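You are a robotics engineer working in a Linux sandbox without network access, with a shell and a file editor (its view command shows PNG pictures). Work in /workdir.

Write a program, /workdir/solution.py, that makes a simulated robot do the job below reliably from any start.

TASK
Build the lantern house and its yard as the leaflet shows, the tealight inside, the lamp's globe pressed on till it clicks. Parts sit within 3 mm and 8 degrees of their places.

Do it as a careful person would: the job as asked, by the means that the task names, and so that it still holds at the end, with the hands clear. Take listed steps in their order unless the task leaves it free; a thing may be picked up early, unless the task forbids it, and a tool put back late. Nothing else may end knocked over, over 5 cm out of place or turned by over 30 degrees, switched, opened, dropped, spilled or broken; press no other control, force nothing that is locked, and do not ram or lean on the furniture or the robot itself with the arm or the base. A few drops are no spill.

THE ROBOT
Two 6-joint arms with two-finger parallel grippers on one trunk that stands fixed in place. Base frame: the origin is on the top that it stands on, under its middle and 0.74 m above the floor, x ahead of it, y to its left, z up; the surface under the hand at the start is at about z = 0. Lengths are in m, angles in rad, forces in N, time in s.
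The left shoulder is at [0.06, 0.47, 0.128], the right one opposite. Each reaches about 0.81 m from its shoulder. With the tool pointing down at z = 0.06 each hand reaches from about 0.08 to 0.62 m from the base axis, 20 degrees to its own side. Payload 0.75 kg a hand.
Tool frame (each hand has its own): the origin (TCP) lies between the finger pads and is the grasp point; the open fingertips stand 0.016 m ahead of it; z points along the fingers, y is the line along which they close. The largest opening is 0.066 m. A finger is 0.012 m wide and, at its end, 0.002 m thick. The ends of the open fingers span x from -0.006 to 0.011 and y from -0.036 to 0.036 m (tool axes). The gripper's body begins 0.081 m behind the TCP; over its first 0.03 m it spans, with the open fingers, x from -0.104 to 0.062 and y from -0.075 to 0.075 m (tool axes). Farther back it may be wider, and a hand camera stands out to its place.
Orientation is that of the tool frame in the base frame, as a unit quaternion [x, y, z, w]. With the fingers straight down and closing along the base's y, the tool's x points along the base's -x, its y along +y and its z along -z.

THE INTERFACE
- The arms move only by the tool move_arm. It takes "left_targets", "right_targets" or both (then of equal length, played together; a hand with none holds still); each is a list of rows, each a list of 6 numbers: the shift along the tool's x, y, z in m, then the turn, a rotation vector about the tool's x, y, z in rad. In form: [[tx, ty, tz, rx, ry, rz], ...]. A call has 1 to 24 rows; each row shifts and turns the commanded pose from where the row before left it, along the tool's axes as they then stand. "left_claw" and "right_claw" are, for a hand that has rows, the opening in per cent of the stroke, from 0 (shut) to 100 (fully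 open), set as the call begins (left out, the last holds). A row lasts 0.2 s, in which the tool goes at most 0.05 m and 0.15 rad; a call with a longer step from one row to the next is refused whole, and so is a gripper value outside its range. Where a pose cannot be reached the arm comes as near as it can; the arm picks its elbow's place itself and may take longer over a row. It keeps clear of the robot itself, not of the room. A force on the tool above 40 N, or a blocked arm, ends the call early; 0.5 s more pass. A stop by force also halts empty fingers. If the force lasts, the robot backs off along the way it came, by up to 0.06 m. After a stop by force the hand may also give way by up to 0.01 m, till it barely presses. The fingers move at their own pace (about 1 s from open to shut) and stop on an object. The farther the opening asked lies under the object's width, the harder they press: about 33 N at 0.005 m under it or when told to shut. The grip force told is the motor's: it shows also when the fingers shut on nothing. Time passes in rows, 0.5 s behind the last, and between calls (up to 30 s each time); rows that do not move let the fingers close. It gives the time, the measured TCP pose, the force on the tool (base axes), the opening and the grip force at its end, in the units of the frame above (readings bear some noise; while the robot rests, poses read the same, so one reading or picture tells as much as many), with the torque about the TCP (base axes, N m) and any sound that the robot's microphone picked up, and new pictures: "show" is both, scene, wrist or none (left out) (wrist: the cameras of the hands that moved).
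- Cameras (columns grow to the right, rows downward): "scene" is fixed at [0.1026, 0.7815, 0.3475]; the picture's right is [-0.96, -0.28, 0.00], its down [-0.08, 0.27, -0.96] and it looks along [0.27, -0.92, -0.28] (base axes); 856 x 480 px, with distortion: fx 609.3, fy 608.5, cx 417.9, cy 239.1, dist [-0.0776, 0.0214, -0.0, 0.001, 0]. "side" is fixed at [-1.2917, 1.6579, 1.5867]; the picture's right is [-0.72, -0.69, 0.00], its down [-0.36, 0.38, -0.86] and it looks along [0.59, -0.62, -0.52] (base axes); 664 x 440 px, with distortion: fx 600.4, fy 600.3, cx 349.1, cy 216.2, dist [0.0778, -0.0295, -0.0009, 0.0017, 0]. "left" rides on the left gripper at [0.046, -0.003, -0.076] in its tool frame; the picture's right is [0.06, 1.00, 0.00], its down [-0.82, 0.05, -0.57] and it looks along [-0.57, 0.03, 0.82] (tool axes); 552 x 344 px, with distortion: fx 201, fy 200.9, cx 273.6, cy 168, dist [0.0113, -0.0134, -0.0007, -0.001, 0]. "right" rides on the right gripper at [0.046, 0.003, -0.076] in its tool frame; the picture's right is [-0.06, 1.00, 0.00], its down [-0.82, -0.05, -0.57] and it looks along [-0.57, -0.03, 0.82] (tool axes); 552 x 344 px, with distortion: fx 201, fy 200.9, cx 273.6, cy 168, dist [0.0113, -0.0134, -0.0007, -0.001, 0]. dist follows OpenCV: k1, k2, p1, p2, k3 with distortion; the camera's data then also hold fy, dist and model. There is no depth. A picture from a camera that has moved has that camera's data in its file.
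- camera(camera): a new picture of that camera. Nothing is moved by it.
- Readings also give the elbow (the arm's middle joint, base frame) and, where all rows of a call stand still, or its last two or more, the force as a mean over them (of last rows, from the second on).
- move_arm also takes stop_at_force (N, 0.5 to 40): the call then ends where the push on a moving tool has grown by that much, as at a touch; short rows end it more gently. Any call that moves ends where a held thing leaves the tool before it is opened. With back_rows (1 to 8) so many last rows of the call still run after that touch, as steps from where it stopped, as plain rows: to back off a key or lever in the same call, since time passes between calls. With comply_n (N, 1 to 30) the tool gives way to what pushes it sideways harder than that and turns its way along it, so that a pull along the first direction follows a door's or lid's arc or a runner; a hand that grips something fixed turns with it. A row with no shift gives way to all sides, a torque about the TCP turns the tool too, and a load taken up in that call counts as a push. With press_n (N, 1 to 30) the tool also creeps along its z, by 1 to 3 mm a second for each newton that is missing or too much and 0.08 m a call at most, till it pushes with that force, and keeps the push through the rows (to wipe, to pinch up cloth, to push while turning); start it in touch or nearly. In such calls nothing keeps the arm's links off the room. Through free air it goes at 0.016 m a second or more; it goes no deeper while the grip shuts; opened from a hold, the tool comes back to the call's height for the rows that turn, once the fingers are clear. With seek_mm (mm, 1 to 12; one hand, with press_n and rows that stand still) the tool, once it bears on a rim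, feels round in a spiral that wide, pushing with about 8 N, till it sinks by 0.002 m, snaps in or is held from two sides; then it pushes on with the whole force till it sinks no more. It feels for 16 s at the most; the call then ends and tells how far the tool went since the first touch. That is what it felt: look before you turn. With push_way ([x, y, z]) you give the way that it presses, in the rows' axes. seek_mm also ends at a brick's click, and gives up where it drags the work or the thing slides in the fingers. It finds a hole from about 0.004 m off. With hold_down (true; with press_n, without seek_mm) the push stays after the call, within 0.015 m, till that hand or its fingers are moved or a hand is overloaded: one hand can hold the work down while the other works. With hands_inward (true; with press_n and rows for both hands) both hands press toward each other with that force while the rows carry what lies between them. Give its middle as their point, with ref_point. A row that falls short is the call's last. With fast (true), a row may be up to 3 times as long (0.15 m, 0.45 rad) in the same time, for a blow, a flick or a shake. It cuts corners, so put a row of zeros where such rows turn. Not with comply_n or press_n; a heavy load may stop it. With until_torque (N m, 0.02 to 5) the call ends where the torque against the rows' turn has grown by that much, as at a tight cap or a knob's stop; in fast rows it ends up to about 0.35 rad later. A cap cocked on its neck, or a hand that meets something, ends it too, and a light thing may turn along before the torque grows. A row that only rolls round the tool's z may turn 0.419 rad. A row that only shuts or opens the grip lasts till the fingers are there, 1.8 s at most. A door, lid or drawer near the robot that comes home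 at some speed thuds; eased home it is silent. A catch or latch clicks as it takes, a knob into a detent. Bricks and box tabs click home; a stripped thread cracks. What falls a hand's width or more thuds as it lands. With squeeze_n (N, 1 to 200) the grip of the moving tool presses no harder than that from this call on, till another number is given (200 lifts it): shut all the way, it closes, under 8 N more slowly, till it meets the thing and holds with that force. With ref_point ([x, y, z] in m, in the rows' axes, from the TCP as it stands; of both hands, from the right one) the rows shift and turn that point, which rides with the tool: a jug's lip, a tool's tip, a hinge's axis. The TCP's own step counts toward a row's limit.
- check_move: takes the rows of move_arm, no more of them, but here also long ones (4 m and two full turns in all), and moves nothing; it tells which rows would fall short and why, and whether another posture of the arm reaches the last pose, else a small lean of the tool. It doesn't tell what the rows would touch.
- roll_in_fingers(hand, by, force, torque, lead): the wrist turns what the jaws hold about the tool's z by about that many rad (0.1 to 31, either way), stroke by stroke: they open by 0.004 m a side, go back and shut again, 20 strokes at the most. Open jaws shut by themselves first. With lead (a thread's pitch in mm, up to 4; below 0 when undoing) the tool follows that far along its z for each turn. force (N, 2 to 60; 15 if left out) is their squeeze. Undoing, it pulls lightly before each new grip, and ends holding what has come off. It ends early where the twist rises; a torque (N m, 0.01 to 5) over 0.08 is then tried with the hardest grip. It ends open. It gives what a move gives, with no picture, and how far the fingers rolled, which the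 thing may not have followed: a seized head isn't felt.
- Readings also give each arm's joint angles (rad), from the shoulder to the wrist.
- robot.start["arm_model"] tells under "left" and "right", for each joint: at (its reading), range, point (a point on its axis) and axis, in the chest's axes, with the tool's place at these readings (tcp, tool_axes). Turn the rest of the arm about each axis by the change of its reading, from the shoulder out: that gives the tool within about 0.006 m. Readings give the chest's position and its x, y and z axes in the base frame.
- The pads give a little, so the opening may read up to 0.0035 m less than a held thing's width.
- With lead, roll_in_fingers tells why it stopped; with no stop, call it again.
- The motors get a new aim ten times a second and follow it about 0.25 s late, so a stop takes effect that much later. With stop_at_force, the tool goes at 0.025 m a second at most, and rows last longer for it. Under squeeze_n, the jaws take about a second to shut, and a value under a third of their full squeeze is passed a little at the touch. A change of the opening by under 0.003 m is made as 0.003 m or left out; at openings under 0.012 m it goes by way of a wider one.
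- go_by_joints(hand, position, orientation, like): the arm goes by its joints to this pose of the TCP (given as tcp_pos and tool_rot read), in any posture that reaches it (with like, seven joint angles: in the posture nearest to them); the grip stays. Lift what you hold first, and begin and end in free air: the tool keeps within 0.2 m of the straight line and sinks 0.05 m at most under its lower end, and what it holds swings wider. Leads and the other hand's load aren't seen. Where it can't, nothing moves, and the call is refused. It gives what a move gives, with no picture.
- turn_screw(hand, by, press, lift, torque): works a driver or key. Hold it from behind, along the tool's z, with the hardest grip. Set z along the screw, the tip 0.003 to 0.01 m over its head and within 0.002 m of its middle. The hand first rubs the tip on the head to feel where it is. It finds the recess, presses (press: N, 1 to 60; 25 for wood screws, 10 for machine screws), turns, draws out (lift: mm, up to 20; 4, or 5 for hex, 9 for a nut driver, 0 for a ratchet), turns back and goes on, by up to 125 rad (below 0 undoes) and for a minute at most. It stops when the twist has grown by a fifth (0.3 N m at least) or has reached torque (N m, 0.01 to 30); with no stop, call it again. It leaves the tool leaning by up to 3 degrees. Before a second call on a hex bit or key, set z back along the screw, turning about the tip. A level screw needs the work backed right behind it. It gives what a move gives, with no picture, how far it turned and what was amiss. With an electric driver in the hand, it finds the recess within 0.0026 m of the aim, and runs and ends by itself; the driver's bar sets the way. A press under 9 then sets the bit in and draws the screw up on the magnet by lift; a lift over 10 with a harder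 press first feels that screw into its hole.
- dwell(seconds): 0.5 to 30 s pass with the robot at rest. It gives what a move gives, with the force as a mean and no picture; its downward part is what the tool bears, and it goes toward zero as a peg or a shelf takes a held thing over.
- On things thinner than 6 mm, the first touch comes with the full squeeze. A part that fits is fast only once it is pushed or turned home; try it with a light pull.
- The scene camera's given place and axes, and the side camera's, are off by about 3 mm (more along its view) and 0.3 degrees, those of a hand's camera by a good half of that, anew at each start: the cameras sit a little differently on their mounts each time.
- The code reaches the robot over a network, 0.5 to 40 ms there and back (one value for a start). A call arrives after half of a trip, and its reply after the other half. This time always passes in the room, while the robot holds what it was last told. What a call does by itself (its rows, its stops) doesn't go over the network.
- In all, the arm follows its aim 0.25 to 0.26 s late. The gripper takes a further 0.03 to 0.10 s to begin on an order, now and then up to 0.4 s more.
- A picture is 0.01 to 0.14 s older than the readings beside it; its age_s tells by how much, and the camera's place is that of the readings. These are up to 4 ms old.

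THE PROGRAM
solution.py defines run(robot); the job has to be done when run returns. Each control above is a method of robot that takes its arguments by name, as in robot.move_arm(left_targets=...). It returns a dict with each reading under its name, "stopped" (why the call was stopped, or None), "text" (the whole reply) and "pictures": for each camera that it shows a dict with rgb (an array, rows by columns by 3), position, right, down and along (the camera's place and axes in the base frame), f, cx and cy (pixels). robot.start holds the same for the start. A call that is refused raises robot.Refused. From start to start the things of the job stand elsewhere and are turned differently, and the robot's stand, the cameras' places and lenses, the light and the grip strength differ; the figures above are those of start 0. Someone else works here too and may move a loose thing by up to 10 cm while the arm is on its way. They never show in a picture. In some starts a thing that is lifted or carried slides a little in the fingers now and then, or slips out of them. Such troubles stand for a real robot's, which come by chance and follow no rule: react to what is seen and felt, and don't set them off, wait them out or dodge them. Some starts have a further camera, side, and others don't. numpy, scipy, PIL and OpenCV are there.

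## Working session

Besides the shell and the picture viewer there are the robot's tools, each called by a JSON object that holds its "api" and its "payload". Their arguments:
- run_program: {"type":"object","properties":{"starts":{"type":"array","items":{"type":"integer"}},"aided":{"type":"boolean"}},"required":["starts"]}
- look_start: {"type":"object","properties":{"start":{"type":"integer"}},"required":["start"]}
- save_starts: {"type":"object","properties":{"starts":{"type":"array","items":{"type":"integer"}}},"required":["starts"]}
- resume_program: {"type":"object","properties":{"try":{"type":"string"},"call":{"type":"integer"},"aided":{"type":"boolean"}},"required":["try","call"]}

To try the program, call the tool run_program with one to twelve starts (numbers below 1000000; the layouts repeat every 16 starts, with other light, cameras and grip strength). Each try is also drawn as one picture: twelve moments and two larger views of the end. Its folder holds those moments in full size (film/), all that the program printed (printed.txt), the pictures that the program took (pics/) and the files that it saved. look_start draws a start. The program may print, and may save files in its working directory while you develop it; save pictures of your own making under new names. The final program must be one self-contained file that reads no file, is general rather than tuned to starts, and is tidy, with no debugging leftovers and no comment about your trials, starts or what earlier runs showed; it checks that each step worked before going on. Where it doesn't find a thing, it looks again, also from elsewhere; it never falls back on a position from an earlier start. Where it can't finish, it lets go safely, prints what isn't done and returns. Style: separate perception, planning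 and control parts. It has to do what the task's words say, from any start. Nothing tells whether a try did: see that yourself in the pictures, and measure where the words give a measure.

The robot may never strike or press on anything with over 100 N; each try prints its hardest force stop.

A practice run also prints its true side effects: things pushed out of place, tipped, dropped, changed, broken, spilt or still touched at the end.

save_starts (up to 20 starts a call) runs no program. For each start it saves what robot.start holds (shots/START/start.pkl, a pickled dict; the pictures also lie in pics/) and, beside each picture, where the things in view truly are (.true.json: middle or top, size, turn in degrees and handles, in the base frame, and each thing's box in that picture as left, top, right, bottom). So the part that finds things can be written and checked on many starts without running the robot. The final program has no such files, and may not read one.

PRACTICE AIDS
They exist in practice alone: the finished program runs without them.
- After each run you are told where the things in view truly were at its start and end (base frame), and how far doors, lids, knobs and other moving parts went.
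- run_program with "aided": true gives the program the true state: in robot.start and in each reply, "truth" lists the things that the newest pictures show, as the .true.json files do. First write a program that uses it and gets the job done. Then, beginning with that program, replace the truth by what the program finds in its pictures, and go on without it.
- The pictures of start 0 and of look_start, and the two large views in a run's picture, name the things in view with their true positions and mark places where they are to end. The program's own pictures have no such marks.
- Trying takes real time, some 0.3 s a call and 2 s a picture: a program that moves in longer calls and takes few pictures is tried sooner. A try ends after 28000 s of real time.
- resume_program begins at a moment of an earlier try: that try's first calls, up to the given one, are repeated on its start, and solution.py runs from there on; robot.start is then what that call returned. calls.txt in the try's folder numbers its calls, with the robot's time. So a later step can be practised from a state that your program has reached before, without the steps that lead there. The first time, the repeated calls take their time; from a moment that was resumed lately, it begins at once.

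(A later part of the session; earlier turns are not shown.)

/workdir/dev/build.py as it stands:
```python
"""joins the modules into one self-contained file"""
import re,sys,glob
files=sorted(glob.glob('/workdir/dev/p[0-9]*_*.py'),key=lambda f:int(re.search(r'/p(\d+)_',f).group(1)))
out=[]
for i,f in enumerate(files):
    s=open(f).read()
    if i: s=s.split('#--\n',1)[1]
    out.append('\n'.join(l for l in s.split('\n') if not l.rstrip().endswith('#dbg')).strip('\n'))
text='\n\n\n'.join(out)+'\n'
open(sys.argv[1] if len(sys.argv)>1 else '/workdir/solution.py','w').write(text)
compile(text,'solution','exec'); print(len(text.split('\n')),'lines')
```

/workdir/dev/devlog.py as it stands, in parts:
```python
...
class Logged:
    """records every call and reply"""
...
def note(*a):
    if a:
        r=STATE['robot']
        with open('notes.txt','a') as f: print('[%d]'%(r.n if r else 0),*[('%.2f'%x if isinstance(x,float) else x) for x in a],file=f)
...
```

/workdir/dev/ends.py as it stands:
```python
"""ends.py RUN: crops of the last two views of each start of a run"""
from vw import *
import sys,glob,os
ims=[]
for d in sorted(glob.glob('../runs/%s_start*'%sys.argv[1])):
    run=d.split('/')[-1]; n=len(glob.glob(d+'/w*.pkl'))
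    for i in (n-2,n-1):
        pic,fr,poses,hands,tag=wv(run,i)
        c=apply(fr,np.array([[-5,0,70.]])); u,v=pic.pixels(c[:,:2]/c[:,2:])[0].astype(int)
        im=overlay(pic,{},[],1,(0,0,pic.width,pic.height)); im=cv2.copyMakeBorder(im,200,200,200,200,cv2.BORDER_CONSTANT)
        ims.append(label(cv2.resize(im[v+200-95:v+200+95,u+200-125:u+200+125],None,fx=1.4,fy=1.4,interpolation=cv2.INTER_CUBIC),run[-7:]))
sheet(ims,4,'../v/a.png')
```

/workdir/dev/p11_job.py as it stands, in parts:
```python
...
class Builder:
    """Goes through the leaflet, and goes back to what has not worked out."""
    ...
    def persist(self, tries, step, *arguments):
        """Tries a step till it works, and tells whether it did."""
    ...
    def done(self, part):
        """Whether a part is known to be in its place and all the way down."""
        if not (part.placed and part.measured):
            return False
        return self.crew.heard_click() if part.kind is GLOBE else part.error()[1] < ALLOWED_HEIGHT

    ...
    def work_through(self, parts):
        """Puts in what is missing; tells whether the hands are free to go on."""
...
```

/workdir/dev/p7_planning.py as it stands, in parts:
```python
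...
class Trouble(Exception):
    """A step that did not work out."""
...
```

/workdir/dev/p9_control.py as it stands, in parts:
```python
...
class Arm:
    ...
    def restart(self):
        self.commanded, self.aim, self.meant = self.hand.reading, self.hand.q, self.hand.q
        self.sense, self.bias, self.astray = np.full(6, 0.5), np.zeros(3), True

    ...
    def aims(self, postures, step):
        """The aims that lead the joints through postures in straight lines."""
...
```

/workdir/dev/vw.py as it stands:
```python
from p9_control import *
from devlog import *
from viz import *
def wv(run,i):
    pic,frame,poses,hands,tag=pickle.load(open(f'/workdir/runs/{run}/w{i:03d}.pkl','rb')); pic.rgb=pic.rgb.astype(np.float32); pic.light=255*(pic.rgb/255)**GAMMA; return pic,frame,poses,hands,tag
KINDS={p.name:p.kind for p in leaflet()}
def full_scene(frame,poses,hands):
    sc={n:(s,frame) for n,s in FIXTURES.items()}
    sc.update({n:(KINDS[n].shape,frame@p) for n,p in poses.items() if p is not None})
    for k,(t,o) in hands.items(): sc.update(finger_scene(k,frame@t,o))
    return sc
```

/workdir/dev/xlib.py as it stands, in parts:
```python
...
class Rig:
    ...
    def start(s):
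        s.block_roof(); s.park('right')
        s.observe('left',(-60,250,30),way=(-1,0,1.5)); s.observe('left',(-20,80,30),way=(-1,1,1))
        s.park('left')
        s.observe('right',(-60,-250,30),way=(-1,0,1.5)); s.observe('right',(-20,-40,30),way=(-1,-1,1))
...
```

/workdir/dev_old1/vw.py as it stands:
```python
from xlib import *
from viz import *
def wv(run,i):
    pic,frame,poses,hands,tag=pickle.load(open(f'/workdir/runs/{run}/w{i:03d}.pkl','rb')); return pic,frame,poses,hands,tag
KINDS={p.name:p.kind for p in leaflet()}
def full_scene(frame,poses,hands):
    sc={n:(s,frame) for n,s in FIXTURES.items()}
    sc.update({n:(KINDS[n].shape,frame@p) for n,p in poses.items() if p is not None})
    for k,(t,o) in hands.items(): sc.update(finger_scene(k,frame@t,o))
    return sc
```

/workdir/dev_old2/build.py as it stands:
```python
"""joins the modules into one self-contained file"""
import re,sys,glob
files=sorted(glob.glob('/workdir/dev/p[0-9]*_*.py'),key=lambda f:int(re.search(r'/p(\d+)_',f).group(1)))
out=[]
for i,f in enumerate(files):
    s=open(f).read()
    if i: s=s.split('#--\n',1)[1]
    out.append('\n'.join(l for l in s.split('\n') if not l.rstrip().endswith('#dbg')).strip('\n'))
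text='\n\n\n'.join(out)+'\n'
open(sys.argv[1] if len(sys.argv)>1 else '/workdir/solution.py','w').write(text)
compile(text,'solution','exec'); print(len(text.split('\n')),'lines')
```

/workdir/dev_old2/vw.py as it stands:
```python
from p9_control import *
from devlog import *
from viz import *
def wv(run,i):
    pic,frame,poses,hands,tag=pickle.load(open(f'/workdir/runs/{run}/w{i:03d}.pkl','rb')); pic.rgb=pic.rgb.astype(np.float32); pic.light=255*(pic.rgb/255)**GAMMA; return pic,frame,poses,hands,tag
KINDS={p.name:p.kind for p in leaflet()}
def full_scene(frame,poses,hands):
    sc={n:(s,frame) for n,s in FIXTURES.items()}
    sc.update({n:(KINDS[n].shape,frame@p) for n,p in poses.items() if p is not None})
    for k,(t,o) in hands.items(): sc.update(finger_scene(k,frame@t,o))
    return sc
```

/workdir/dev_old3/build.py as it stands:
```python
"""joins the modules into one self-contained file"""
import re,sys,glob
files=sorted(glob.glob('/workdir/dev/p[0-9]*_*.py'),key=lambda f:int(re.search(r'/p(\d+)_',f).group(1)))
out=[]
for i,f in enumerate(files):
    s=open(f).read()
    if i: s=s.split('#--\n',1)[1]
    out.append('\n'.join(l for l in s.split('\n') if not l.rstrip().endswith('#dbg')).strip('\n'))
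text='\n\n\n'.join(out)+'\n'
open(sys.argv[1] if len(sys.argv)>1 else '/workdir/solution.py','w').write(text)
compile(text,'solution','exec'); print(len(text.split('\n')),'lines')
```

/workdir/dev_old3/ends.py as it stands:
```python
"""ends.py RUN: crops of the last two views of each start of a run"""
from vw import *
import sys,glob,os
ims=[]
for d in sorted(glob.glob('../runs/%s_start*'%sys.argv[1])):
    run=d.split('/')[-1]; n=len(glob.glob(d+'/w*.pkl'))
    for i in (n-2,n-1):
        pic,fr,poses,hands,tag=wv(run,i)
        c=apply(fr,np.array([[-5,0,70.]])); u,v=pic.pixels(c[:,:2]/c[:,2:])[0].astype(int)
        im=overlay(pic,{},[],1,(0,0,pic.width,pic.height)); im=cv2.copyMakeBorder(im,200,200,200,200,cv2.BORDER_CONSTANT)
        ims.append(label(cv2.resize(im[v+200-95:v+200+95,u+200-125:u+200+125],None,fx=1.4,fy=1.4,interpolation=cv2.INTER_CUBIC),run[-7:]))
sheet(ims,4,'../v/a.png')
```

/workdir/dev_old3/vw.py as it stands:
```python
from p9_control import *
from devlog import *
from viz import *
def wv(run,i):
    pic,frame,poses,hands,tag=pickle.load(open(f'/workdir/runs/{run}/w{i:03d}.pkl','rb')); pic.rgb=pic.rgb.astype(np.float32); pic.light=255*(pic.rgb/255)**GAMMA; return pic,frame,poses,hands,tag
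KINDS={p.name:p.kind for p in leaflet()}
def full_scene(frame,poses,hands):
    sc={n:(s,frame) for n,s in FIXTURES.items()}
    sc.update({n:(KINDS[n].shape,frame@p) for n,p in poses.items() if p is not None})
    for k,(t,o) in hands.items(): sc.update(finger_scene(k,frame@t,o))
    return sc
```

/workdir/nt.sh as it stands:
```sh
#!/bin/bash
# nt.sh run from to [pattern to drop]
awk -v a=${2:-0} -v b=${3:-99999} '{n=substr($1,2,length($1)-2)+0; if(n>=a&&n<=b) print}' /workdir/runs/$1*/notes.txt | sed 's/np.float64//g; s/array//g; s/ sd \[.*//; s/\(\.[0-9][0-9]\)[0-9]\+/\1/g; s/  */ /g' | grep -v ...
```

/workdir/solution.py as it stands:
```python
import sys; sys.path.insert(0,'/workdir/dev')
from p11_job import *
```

```bash
cd /workdir/dev; python3 ends.py 033; cd ..; grep -h -E "RESULT (globe|chimney)|snap" runs/033_*/notes.txt | cut -c1-60 | tr '\n' ';'; echo; grep -E "direct inf" runs/033_*/notes.txt | cut -c1-100
```

```text
[538] RESULT globe [0.37 1.54 0.13];[549] heard: snap;[554] RESULT globe [0.39 0.09 0.1 ];[644] RESULT chimney [1.14 0.63 0.01];[545] RESULT globe [0.91 1.51 0.52];[555] heard: snap;[560] RESULT globe [0.34 0.37 0.6 ];[628] RESULT chimney [1.37 0.71 0.96];[660] RESULT globe [0.64 1.25 0.58];[672] heard: snap;[677] RESULT globe [0.74 0.33 0.54];[752] RESULT chimney [1.02 0.84 0.41];[771] RESULT globe [0.07 1.27 0.16];[783] heard: snap;[788] RESULT globe [0.2  0.02 0.24];[859] RESULT chimney [1.29 1.05 0.3 ];[582] RESULT globe [0.61 1.2  0.26];[592] heard: snap;[598] RESULT globe [0.28 0.05 0.27];[664] RESULT chimney [1.19 1.   0.38];[595] RESULT globe [0.7  1.62 0.48];[605] heard: snap;[610] RESULT globe [0.41 0.12 0.54];[681] RESULT chimney [0.54 0.74 0.35];[553] RESULT globe [0.69 1.24 0.03];[564] heard: snap;[569] RESULT globe [0.62 0.36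 0.09];[639] RESULT chimney [0.34 0.89 0.42];[634] RESULT globe [0.17 1.29 0.44];[644] heard: snap;[649] RESULT globe [0.04 0.05 0.39];[716] RESULT chimney [0.49 0.74 0.59];
runs/033_start115/notes.txt:[288] plan pointed fir half 1 right 11.19 direct inf [ 9.  0. 56.] [-0.6
runs/033_start120/notes.txt:[694] plan globe right 32.74 direct inf [-0.  -0.   2.3] [-0. -0.  1.]
runs/033_start120/notes.txt:[715] plan globe right 28.72 direct inf [1.41 1.41 1.15] [0.61 0.61 0.5 
runs/033_start123/notes.txt:[295] plan pointed fir half 1 right 10.70 direct inf [ 0.  0. 62.] [-0.3
runs/033_start123/notes.txt:[526] plan globe right 38.81 direct inf [ 0. -0. -0.] [ 0.34 -0.91 -0.24
runs/033_start126/notes.txt:[133] plan wall 3 left 11.60 direct inf [-8.  0. 52.] [ 0.61 -0.   -0.79
runs/033_start127/notes.txt:[138] plan wall 3 left 11.69 direct inf [-8.  0. 52.] [ 0.61 -0.   -0.79
```

View /workdir/v/a.png

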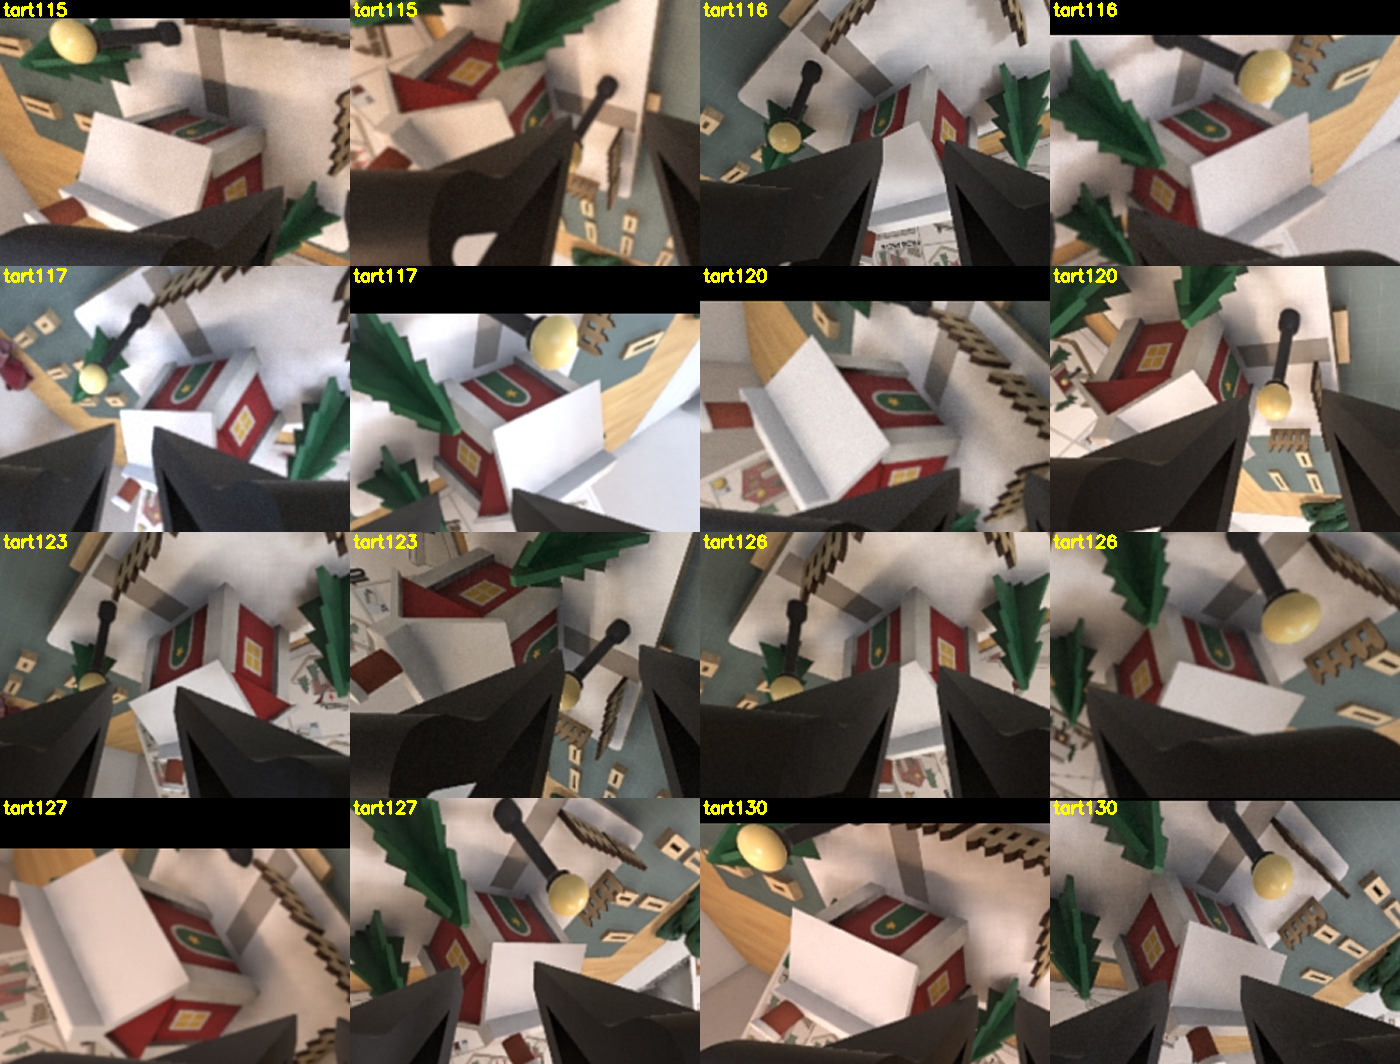

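```bash
cd /workdir; python3 - <<'EOF'
import glob,re,collections
C=collections.defaultdict(list)
for f in sorted(glob.glob('runs/03[1-3]_*/notes.txt')+glob.glob('runs/02[69]_*/notes.txt')):
    c=collections.Counter()
    for l in open(f):
        m=re.match(r'\[\d+\] set (.*?) \d+ \[',l)
        if m: c[m.group(1)]+=1
    for k,v in c.items(): C[k].append(v)
for k,v in C.items(): print(k,sorted(collections.Counter(v).items()))
EOF
./nt.sh 033_start115 595 650 'view|miss|peg' | head -50
```

```text
tealight [(1, 28), (2, 4), (3, 2), (7, 2)]
wall 1 [(1, 16)]
wall 2 [(1, 16)]
wall 3 [(1, 14), (2, 1), (4, 1)]
wall 4 [(1, 16)]
tabbed fir half 1 [(1, 16)]
tabbed fir half 2 [(1, 15), (2, 1)]
tabbed fir half 3 [(1, 15), (2, 1)]
pointed fir half 1 [(1, 15), (4, 1)]
pointed fir half 2 [(1, 15), (2, 1)]
pointed fir half 3 [(1, 16)]
fence 1 [(1, 15), (2, 1)]
fence 2 [(1, 16)]
fence 3 [(1, 15), (2, 1)]
lamp post [(1, 35), (2, 1)]
globe [(1, 31), (2, 2), (10, 1)]
roof [(1, 15), (5, 1)]
chimney [(1, 16)]
[595] fit chimney m 0.91 n 96 [0.2, 0.48, 0.41, 0.23, 0.25, 0.73]
[595] fit chimney m 0.90 n 95 [0.19, -0.33, 0.14, 0.04, 0.05, 0.38]
[600] closed chimney 14.30 16
[606] fit chimney m 0.92 n 87 [-0.16, 2.07, 0.84, -7.44, -3.35, 0.05]
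[606] fit roof m 0.83 n 230 [0.0, -0.17, 0.09, -0.11, 0.12, 0.0]
[606] TROUBLE the chimney has slid too far in the fingers 
[606] ===== trouble 1994s
[617] fit chimney m 0.88 n 177 [0.14, -0.35, 0.05, -1.02, 1.58, -2.29]
[617] fit chimney m 0.86 n 171 [0.03, 0.08, 0.15, 0.01, 0.1, -0.52]
[617] fit chimney m 0.90 n 179 [-0.58, -0.25, 0.26, -0.52, -1.14, 1.03]
[617] fit chimney m 0.88 n 175 [-0.14, 0.01, 0.14, -0.11, 0.01, -0.52]
[617] find chimney ((2.03), 0.87, 175, ([-200.36, -26.45, 22.39]), ([-0., -0., 1.]))
[617] plan chimney right 1.93 direct 1.93 [ 0. 0. 13.] [-0.07 -0.25 -0.97]
[619] fit chimney m 0.90 n 94 [0.6, 0.46, 0.39, 0.88, -0.19, 0.38]
[619] fit chimney m 0.88 n 93 [-0.08, -0.28, 0.13, 0.06, -0.02, 0.23]
[626] closed chimney 14.50 16
[632] fit chimney m 0.79 n 104 [-0.05, 1.41, -0.74, 1.1, 0.41, 0.04]
[632] fit roof m 0.81 n 237 [0.1, -0.21, -0.2, 0.18, 0.07, 0.26]
[636] lower 143.92 [ 0.46 0.23 -1.28]
[637] lower 139.02 [ 0.35 -0.41 -2.87]
[638] lower 134.12 [0.13 0.08 1.9 ]
[640] fit chimney m 0.89 n 109 [-0.66, -0.47, 0.25, -0.33, 0.36, 0.06]
[640] set chimney 0 [-0.85, -0.42, 1.02, -0.31, 0.29, 0.0]
[644] fit chimney m 0.93 n 150 [-0.7, -0.48, 0.95, 0.2, 0.16, -0.04]
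[644] fit chimney m 0.93 n 150 [-0.04, -0.01, 0.68, -0.0, 0.01, -0.26]
[644] RESULT chimney [1.14 0.63 0.01]
[650] fit wall 1 m 0.46 n 79 [0.3, -0.52, 0.34, -1.09, -0.11, -0.0]
[650] fit wall 2 m 0.00 n 0 [0.0, 0.0, 0.0, 0.0, 0.0, 0.0]
[650] fit wall 3 m 1.00 n 49 [0.27, -0.37, 0.16, 0.3, -0.34, -0.37]
[650] fit wall 4 m 1.00 n 33 [-0.07, -0.09, -0.07, -0.86, -0.08, -0.01]
[650] fit tabbed fir half 1 m 0.91 n 39 [0.05, 0.03, -0.23, 0.67, 0.03, -0.0]
[650] fit tabbed fir half 2 m 0.97 n 84 [0.26, -0.01, -0.2, -0.32, -0.03, 0.11]
[650] fit tabbed fir half 3 m 0.85 n 69 [0.43, 0.71, -0.53, -1.46, 0.32, -0.31]
[650] fit pointed fir half 1 m 0.86 n 19 [-0.03, -0.15, 0.9, -0.48, 0.19, 0.18]
[650] fit pointed fir half 2 m 0.62 n 26 [0.05, -0.08, 0.31, 0.02, 0.07, 0.02]
[650] fit pointed fir half 3 m 0.89 n 174 [-0.17, -0.27, -0.05, 0.09, 0.13, -0.48]
[650] fit fence 1 m 0.81 n 175 [0.03, 0.14, -0.02, 0.36, 0.27, -0.05]
[650] fit fence 2 m 0.83 n 94 [-0.01, -0.2, -0.16, -0.38, -0.05, -0.01]
[650] fit fence 3 m 0.79 n 138 [0.06, -0.18, -0.67, 0.26, 0.01, -0.02]
[650] fit lamp post m 0.96 n 98 [0.2, 0.15, -0.13, 0.05, 0.21, 0.11]
[650] fit globe m 0.95 n 56 [-0.05, -0.01, 0.12, -0.02, 0.0, 0.01]
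[650] fit roof m 0.74 n 173 [-0.8, 0.38, 0.56, -0.78, 0.57, 0.56]
[650] fit chimney m 0.90 n 46 [-0.07, 0.1, 0.26, -0.04, -0.13, -0.0]
[650] fit chimney m 0.82 n 42 [-0.07, 0.04, 0.34, 0.0, -0.01, 0.03]
```

```bash
cd /workdir; python3 dev/build.py fallback2.py; wc fallback2.py; grep -E -B3 "held thing left|slipped out" runs/*/notes.txt | grep -v -E "miss|view" | cut -c1-170 | head -40; cat dev/hook.py
```

```text
2573 lines
  2572  16019 135100 fallback2.py
runs/021_start35/notes.txt:[717] stopped in row 10 (right hand): the held thing left the tool; the commanded pose is now the measured one
runs/021_start35/notes.txt:[717] TROUBLE the right arm was stopped: stopped in row 10 (right hand): the held thing left the tool; the commanded pose is now the measured o
--
runs/021_start46/notes.txt-[843] closed roof 12.90 13
runs/021_start46/notes.txt:[844] stopped in row 4 (right hand): the held thing left the tool; the commanded pose is now the measured one
runs/021_start46/notes.txt:[844] TROUBLE the right arm was stopped: stopped in row 4 (right hand): the held thing left the tool; the commanded pose is now the measured on
--
runs/024_start46/notes.txt-[725] closed roof 12.90 13
runs/024_start46/notes.txt:[726] stopped in row 4 (right hand): the held thing left the tool; the commanded pose is now the measured one
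runs/024_start46/notes.txt:[726] TROUBLE the right arm was stopped: stopped in row 4 (right hand): the held thing left the tool; the commanded pose is now the measured on
--
runs/026_start64/notes.txt-[558] closed roof 13.10 13
runs/026_start64/notes.txt:[560] stopped in row 7 (right hand): the held thing left the tool; the commanded pose is now the measured one
runs/026_start64/notes.txt:[560] TROUBLE the right arm was stopped: stopped in row 7 (right hand): the held thing left the tool; the commanded pose is now the measured on
```

```bash
cd /workdir; ./nt.sh 021_start35 700 760 'view|miss|peg|dark' | head -20; ./nt.sh 026_start64 555 600 'view|miss|peg|dark|fit' | head; ls runs | grep -E "^02[1-6]" | wc -l; cat dev/p6_finding.py
```

```text
[703] lower 101.29 [ 4.93 2.21 11.04]
[704] lower 101.29 [ 4.74 1.1 10.09]
[706] lower 101.29 [ 3.12 -0.88 9.58]
[708] fit globe m 0.57 n 33 [-0.69, -2.0, 3.88, 4.15, -0.99, 0.14]
[708] set globe 3 [-2.06, -5.69, 17.89, 2.64, -1.7, 0.23]
[711] fit lamp post m 0.45 n 38 [-0.31, -0.53, 0.06, -1.06, 0.94, -0.01]
[711] fit globe m 0.69 n 37 [0.01, 1.81, 4.06, -1.07, 0.16, 0.08]
[717] stopped in row 10 (right hand): the held thing left the tool; the commanded pose is now the measured one
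[717] TROUBLE the right arm was stopped: stopped in row 10 (right hand): the held thing left the tool; the commanded pose is now the measured one
[717] ===== trouble 2131s
[721] find globe None
[724] find globe None
[726] find globe None
[729] find globe None
[731] find globe None
[734] find globe None
[736] find globe None
[738] find globe None
[740] fit globe m 0.67 n 28 [-0.5, -0.36, 0.11, -0.42, -0.06, 0.41]
[740] find globe ((2.44), 0.66, 28, ([-139.97, -27.61, 18.5 ]), ([-0.01, -0.06, 1. ]))
[558] closed roof 13.10 13
[560] stopped in row 7 (right hand): the held thing left the tool; the commanded pose is now the measured one
[560] TROUBLE the right arm was stopped: stopped in row 7 (right hand): the held thing left the tool; the commanded pose is now the measured one 
[560] ===== trouble 1595s
[562] find roof ((3.48), 0.79, 146, ([-267.63, -53.9 , 35.53]), ([-0.11, 0. , 0.99]))
[566] find roof ((2.68), 0.80, 318, ([-263.09, -55.68, 38.49]), ([-0.12, 0. , 0.99]))
[566] plan roof right 1.70 direct 1.70 [ 0. 0. 45.7] [-0.38 0. -0.92]
[573] closed roof 13.10 13
[582] lower 85.00 [-1.22 1.46 0.85]
[583] lower 81.00 [-0.41 1.03 1.84]
29
from p5_world import *
#--
# =====================================================================================
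# Perception: finding a part that may lie anywhere, by its colours
# =====================================================================================

STRIDE, LEAST_MATCH = 3, 0.45
BLIND = [MATERIAL[name] for name in ("unknown", "hand", "arm")]
SEARCH_AREA = np.array([(-450.0, -500.0), (118.0, 405.0)])
UPRIGHTS = np.array([turn(axis, angle)[:3, :3] for axis, angle in ((X, 0), (X, 180), (X, 90), (X, -90), (Y, 90), (Y, -90))])


def tones(rgb):
    """Brightness and two hues, in which a change of light is a shift."""
    logs = np.log(np.asarray(rgb, np.float32) + 6)
    return np.stack([logs.mean(-1), logs[..., 0] - logs[..., 1], logs[..., 2] - logs[..., 1]], -1)


def likeness(seen, tone):
    hue = 0.035 + 0.1 * np.abs(tone[1:]) + 0.04 * max(0, 4.6 - tone[0])
    off = (seen - tone.astype(np.float32)) / np.r_[0.3, hue].astype(np.float32)
    off[..., 0] = np.maximum(off[..., 0], -0.6 * off[..., 0])
    return (1 + np.einsum("...i,...i", off, off) / 8) ** -4


def even_ways(count):
    """Directions spread evenly over the sphere."""
    height, around = (np.arange(count) + 0.5) * 2 / count - 1, np.arange(count) * 2.399963
    return np.c_[np.sqrt(1 - height[:, None] ** 2) * np.c_[np.cos(around), np.sin(around)], height]


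class Skin:
    """Points all over a shape's surface, and the directions from which each is hidden."""

    def __init__(self, shape, count=260):
        quads, normals, materials = (np.concatenate([getattr(solid, name) for solid in shape.solids])
                                     for name in ("quads", "normals", "materials"))
        areas = np.linalg.norm(np.cross(quads[:, 2] - quads[:, 0], quads[:, 3] - quads[:, 1]), axis=1) / 2
        counts = np.ceil(areas / areas.sum() * count - 0.02).astype(int)
        face = np.repeat(np.arange(len(quads)), counts)
        u, v = (np.arange(len(face))[:, None] * k % 1 for k in (0.754878, 0.569840))
        a, b, c, d = quads[face].transpose(1, 0, 2)
        self.points = (1 - v) * (a + u * (b - a)) + v * (d + u * (c - d))
        stretch = np.linalg.norm(np.cross((1 - v) * (b - a) + v * (c - d), (1 - u) * (d - a) + u * (c - b)), axis=1)
        self.areas = areas[face] * stretch / np.maximum(np.bincount(face, stretch)[face], 1e-9)
        self.normals, self.materials = normals[face], materials[face]
        self.ways = even_ways(100)
        self.shown = np.array([shape.cast(eye, (self.points - eye) / 1e3)[0] > 1e3 - 0.01 for eye in 1e3 * self.ways])
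        self.shown |= (self.ways @ self.normals.T < 0.05) & self.shown.any(0)
        self.area = np.mean(self.shown * np.maximum(self.ways @ self.normals.T, 0) @ self.areas)
        self.centre = np.average(self.points, axis=0, weights=self.areas)
        shares = np.bincount(self.materials, self.areas * self.shown.mean(0))
        self.main = np.flatnonzero(shares > 0.2 * shares.sum())


class Evidence:
    """How much each pixel of a view speaks for a part's materials, against what else is known to be there."""

    def __init__(self, view, part):
        self.view, self.kind, picture = view, part.kind, view.picture
        if part.kind.skin is None:
            part.kind.skin = Skin(part.kind.shape)
        skin = part.kind.skin
        grid = np.mgrid[1:picture.height:STRIDE, 1:picture.width:STRIDE][::-1].transpose(1, 2, 0)
        self.flat = picture.flat(grid).reshape(grid.shape)
        scene = {name: item for name, item in view.scene().items() if name != part.name}
        depth, material = (a.reshape(grid.shape[:2]) for a in cast(scene, self.flat.reshape(-1, 2))[:2])
        self.depth = np.minimum(depth, 5000).astype(np.float32)
        seen = tones(cv2.GaussianBlur(picture.rgb, (0, 0), 0.7))
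        coarse, known = seen[1::STRIDE, 1::STRIDE], tones(PALETTE)
        basis = np.isin(material, [MATERIAL[name] for name in ("mat", "snow", "table")])
        if basis.any():
            seen -= np.median((coarse - known[material])[basis], axis=0)
        seen[(picture.rgb.max(2) > 246) & (picture.rgb.min(2) > 175)] = known[MATERIAL["snow"]]
        usual = 0
        for m in np.setdiff1d(material, BLIND):
            plenty = np.sum(material == m) > 1500
            tone = np.median(coarse[material == m], axis=0) if plenty else known[m]
            usual = np.maximum(usual, self._spread(material == m) * likeness(seen, tone))
        clear = 1 - self._spread(np.isin(material, BLIND))
        alike = {m: likeness(seen, known[m]) for m in np.unique(skin.materials)}
        main = np.max([alike[m] for m in skin.main], axis=0)
        self.promise = clear * (main - usual)
        self.layers = np.zeros((len(PALETTE), picture.height, picture.width), np.float32)
        for m, like in alike.items():
            telling = np.maximum(np.log((0.06 + like) / (0.06 + np.maximum(main, usual))), 0)
            self.layers[m] = clear * (np.log((0.06 + like) / (0.02 + usual)) + 2.5 * telling)

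    def _spread(self, mask):
        """A coarse mask, grown a little, at the picture's size."""
        grown = cv2.dilate(mask.astype(np.uint8), np.ones((3, 3), np.uint8))
        return grown.repeat(STRIDE, 0).repeat(STRIDE, 1)[:self.view.picture.height, :self.view.picture.width]

    def spots(self, count):
        """Where the view has most of the part's colours."""
        skin, picture = self.kind.skin, self.view.picture
        rays = np.dstack([self.flat, np.ones(self.depth.shape)]) @ self.view.frame[:3, :3]
        ground = self.view.eye + rays * self.depth[..., None]
        allowed = ((ground[..., :2] > SEARCH_AREA[0]) & (ground[..., :2] < SEARCH_AREA[1])).all(2) & (ground[..., 2] < 160)
        if not allowed.any():
            return []
        size = 0.5 * np.sqrt(skin.area) * picture.f / np.median(self.depth[allowed])
        merit = cv2.GaussianBlur(np.maximum(self.promise, -0.1), (0, 0), 0.7 * size)[1::STRIDE, 1::STRIDE] * allowed
        out = []
        while len(out) < count and merit.max() > 0.08:
            at = np.unravel_index(merit.argmax(), merit.shape)
            out.append(ground[at] + unit(self.view.eye - ground[at]) * min(10, self.kind.radius / 3))
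            merit[np.linalg.norm(ground - ground[at], axis=2) < 1.3 * self.kind.radius] = 0
        return out

    def scores(self, poses):
        """For each pose, the evidence that the part's outline covers, for each of its usual area."""
        skin, picture = self.kind.skin, self.view.picture
        places = self.view.frame @ poses
        ways = unit(np.linalg.inv(places)[:, :3, 3] - self.kind.middle)
        weights = skin.shown[(ways @ skin.ways.T).argmax(1)] * np.maximum(ways @ skin.normals.T, 0) * skin.areas
        rows, columns = np.nonzero(weights)
        points = placed_points(places, skin.points)[rows, columns]
        flat = np.clip(points[:, :2] / np.maximum(points[:, 2:], 1), -picture.extent, picture.extent)
        u, v = (picture.pixels(flat) + 0.5).astype(int).T
        inside = (u >= 0) & (u < picture.width - 2) & (v >= 0) & (v < picture.height - 2)
        u, v = u * inside, v * inside
        inside &= points[:, 2] < self.depth[v // STRIDE, u // STRIDE] + 10
        values = self.layers[skin.materials[columns], v, u] * inside * weights[rows, columns]
        return np.bincount(rows, values, len(poses)) / skin.area


def merits(evidences, poses):
    """How well these poses explain the views; lying low and standing upright count in a pose's favour."""
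    heights = placed_points(poses, evidences[0].kind.skin.centre[None])[:, 0, 2]
    scores = np.mean([evidence.scores(poses) for evidence in evidences], axis=0)
    return scores - 0.015 * (heights - MAT_TOP) + 0.1 * np.maximum(poses[:, 2, 2], 0) ** 20


def search_pose(evidences, spot, room, rng, count=1600):
    """The pose in which a part that rests near a spot best explains the views."""
    kind = evidences[0].kind

    def rested(rotations, middles):
        poses = np.tile(EYE, (len(middles), 1, 1))
        poses[:, :3, :3], poses[:, :3, 3] = rotations, middles - rotations @ kind.middle
        points = placed_points(poses, kind.rim)
        poses[:, 2, 3] += (room.heights_at(points) - points[..., 2]).max(1)
        return poses, merits(evidences, poses)

    rotations = about(2, rng.uniform(0, 2 * np.pi, count)) @ UPRIGHTS[rng.integers(6, size=count)]
    rotations[::3] = Rotation.from_quat(rng.normal(size=(count, 4))).as_matrix()[::3]
    poses, values = rested(rotations, spot + rng.normal(size=(count, 3)) * 0.3 * kind.radius)
    lying = (poses[:, 2, :3] @ UPRIGHTS[:, 2].T).argmax(1)
    poses = poses[np.concatenate([np.argsort(-values + 100 * (lying != k))[:4] for k in range(6)])]
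    for stage, scale in enumerate(np.geomspace(0.45, 0.03, 14)):
        shape = (len(poses), 24, 1)
        sizes = scale * rng.random(shape) * (np.arange(24) > 0)[:, None]
        twists = rng.normal(size=(*shape[:2], 3)) * sizes * np.where(rng.random(shape) < 0.5, Z, 1.5)
        twists[:, -2:, 2] += np.pi
        twists[:, 1:7] = rng.normal(size=(len(poses), 6, 3)) * 1.5
        rotations = Rotation.from_rotvec(twists.reshape(-1, 3)).as_matrix() @ poses[:, :3, :3].repeat(24, 0)
        middles = placed_points(poses, kind.middle[None]) + rng.normal(size=twists.shape) * sizes * kind.radius / 2
        poses, values = rested(rotations, middles.reshape(-1, 3))
        best = values.reshape(-1, 24).argmax(1) + 24 * np.arange(shape[0])
        poses = poses[best[np.argsort(-values[best])][:max(6, 24 - 2 * stage)]]
    return poses[0]


def turned_to_hole(views, part, place):
    """The globe's pose with its hole where the views show one, or else out of their sight, and whether they show it."""
    centre, ways, darkness, facing = place[:3, 3], even_ways(1500), np.zeros(1500), np.zeros(1500)
    for view in views:
        points = apply(view.frame, centre + GLOBE_FLAT * ways)
        flat, others = points[:, :2] / points[:, 2:], {name: item for name, item in view.scene().items() if name != part.name}
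        shown = (ways @ unit(view.eye - centre) > 0.3) & (cast(others, flat)[0] > points[:, 2]) & view.picture.holds(points)
        if shown.any():
            seen = view.picture.sample(tones(cv2.GaussianBlur(view.picture.rgb, (0, 0), 0.8)), flat)
            seen -= np.median(seen[shown], axis=0)
            darkness += shown * (seen[:, 2] < -0.1) * np.maximum(-0.45 - seen[:, 0], 0)
            facing = np.maximum(facing, shown * (ways @ unit(view.eye - centre)))
    gathered = (ways @ ways.T > 0.93) @ darkness
    note('darkness', gathered.max(), darkness.sum())  #dbg
    hole, seen = -place[:3, 2], gathered.max() >= 3
    if seen:
        hole = (darkness * (ways @ ways[gathered.argmax()] > 0.85)) @ ways
    elif facing[(ways @ hole).argmax()] > 0.5:
        hole = -facing @ ways
    return pose(centre, Rotation.align_vectors([hole], [-place[:3, 2]])[0].as_matrix() @ place[:3, :3]), seen


def peg_lead(views, part, place):
    """By how many edge points the views show the roof's peg better where this pose has it than at the other end."""
    supports = []
    for end in (place, place @ turn(Z, 180)):
        apart = {part.name: (BARE_ROOF, end), "peg": (PEG, end)}
        seen = [(view.picture, view.scene(**apart), view.frame @ end) for view in views]
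        fit = Fit(seen, ["peg"], spread_of(0.7, 0.1), gap=1.0).refine((2, 2))
        supports.append(fit.count - 0.5 * fit.expected)
    note('peg', supports)  #dbg
    return supports[0] - supports[1]


def resting_spread(place, slide, spin, lift, tilt):
    """The spread, in a part's own axes, of a part that may have slid and spun on what it rests on."""
    axes = adjoint(pose(rotation=place[:3, :3].T))
    return axes @ spread_of((slide, slide, lift), (tilt, tilt, spin)) @ axes.T


def levelled(kind, place, room):
    """The pose set level on the even surface that bears it, if it is nearly so, or None."""
    axis = np.abs(place[2, :3]).argmax()
    up, middle = place[:3, axis] * np.sign(place[2, axis]), pose(apply(place, kind.middle))
    if angle_between(up, Z) > 8 or axis != (1 if kind.flat else 2):
        return None
    level = middle @ pose(rotation=Rotation.align_vectors([Z], [up])[0].as_matrix()) @ inverse(middle) @ place
    points = apply(level, kind.rim)
    foot = points[points[:, 2] < points[:, 2].min() + 0.5]
    heights = room.heights_at(foot)
    drop = foot[:, 2].min() - heights.max()
    return shift(z=-drop) @ level if abs(drop) < 2.5 and np.mean(heights > heights.max() - 0.5) > 0.7 else None


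def fit_resting(views, part, place, room, spread, search=False):
    """Fits a part that rests in the room, held level where it stands on an even surface."""
    fit = fit_part(views, part, place, resting_spread(place, *spread), search=search)
    level = None if part.kind is GLOBE else levelled(part.kind, fit.pose, room)
    if level is None:
        return fit
    even = fit_part(views, part, level, resting_spread(level, 1, 2, 0.2, 0.2))
    return even if even.match > 0.85 * fit.match else fit


def find_part(views, part, room, rng, guess=None):
    """The best fit of a part that rests near a guessed pose or anywhere in the last of these views, or None."""
    evidences = [Evidence(view, part) for view in views]
    fits = []
    for spot in evidences[-1].spots(3) if guess is None else [apply(guess, part.kind.middle)]:
        places = [search_pose(evidences, spot, room, rng)]
        places += [] if guess is None else [guess]
        if part.kind is GLOBE:
            believed = (EYE if guess is None else guess)[:3, :3]
            places = [turned_to_hole(views, part, pose(place[:3, 3], believed))[0] for place in places]
        for place in places:
            fit = fit_resting(views, part, place, room, (2, 5, 0.7, 4))
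            if part.kind is ROOF and peg_lead(views, part, fit.pose) < 0:
                fit.pose = fit.pose @ turn(Z, 180)
            fit.merit = merits(evidences, fit.pose[None])[0] * (0.3 + fit.match)
            fits += [fit] if fit.match > LEAST_MATCH and fit.merit > 0.3 and fit.count > 10 else []
        if fits and fits[-1].match > 0.8 and fits[-1].merit > 2:
            break
    return max(fits, key=lambda fit: fit.merit, default=None)
```

```bash
cd /workdir/dev; cat > dropper.py <<'EOF'
"""practice only: lets go of chosen parts on the way, to practise the recovery"""
from p11_job import *
def arm_drops(plan):
    orig=Arm.send
    def send(self,aims,opening=None,**o):
        held=[p for p in self.world.parts if p.hand is self.hand and p.name in plan]
        if held and opening is None and not o:
            part=held[0]; n=plan[part.name]
            if n>=len(aims): plan[part.name]-=len(aims)
            else:
                del plan[part.name]
                if n: orig(self,aims[:n])
                note('DROP',part.name,part.middle)
                rest=list(aims[n:n+2]); rest+=rest[-1:]*(3-len(rest))
                orig(self,rest,min(66,part.width+16))
                try: orig(self,rest[-1:]*3,0)
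                finally: self.restart()
                raise Trouble('dropped')
        orig(self,aims,opening,**o)
    Arm.send=send
def seeded(robot): return np.random.default_rng(int(robot.start['pictures']['scene']['rgb'].sum()))
EOF
cat > x_drop.py <<'EOF'
import sys; sys.path.insert(0,'/workdir/dev')
from dropper import *
def run(robot):
    rng=seeded(robot); b=Builder(Logged(robot)); b.persist(3,b.crew.home); b.persist(3,b.scout.survey)
    k=rng.integers(3); P=[b.world.parts[i] for i in (1+rng.integers(2),3+rng.integers(2),5+k,8+k,11+rng.integers(3),14)]
    for p in P[:2]: p.after=[]
    arm_drops({p.name:int(rng.integers(2,20)) for p in P})
    b.work_through(P); print([(p.name,bool(b.done(p))) for p in P])
EOF
cp x_drop.py ../solution.py
```

```text
(no output)
```

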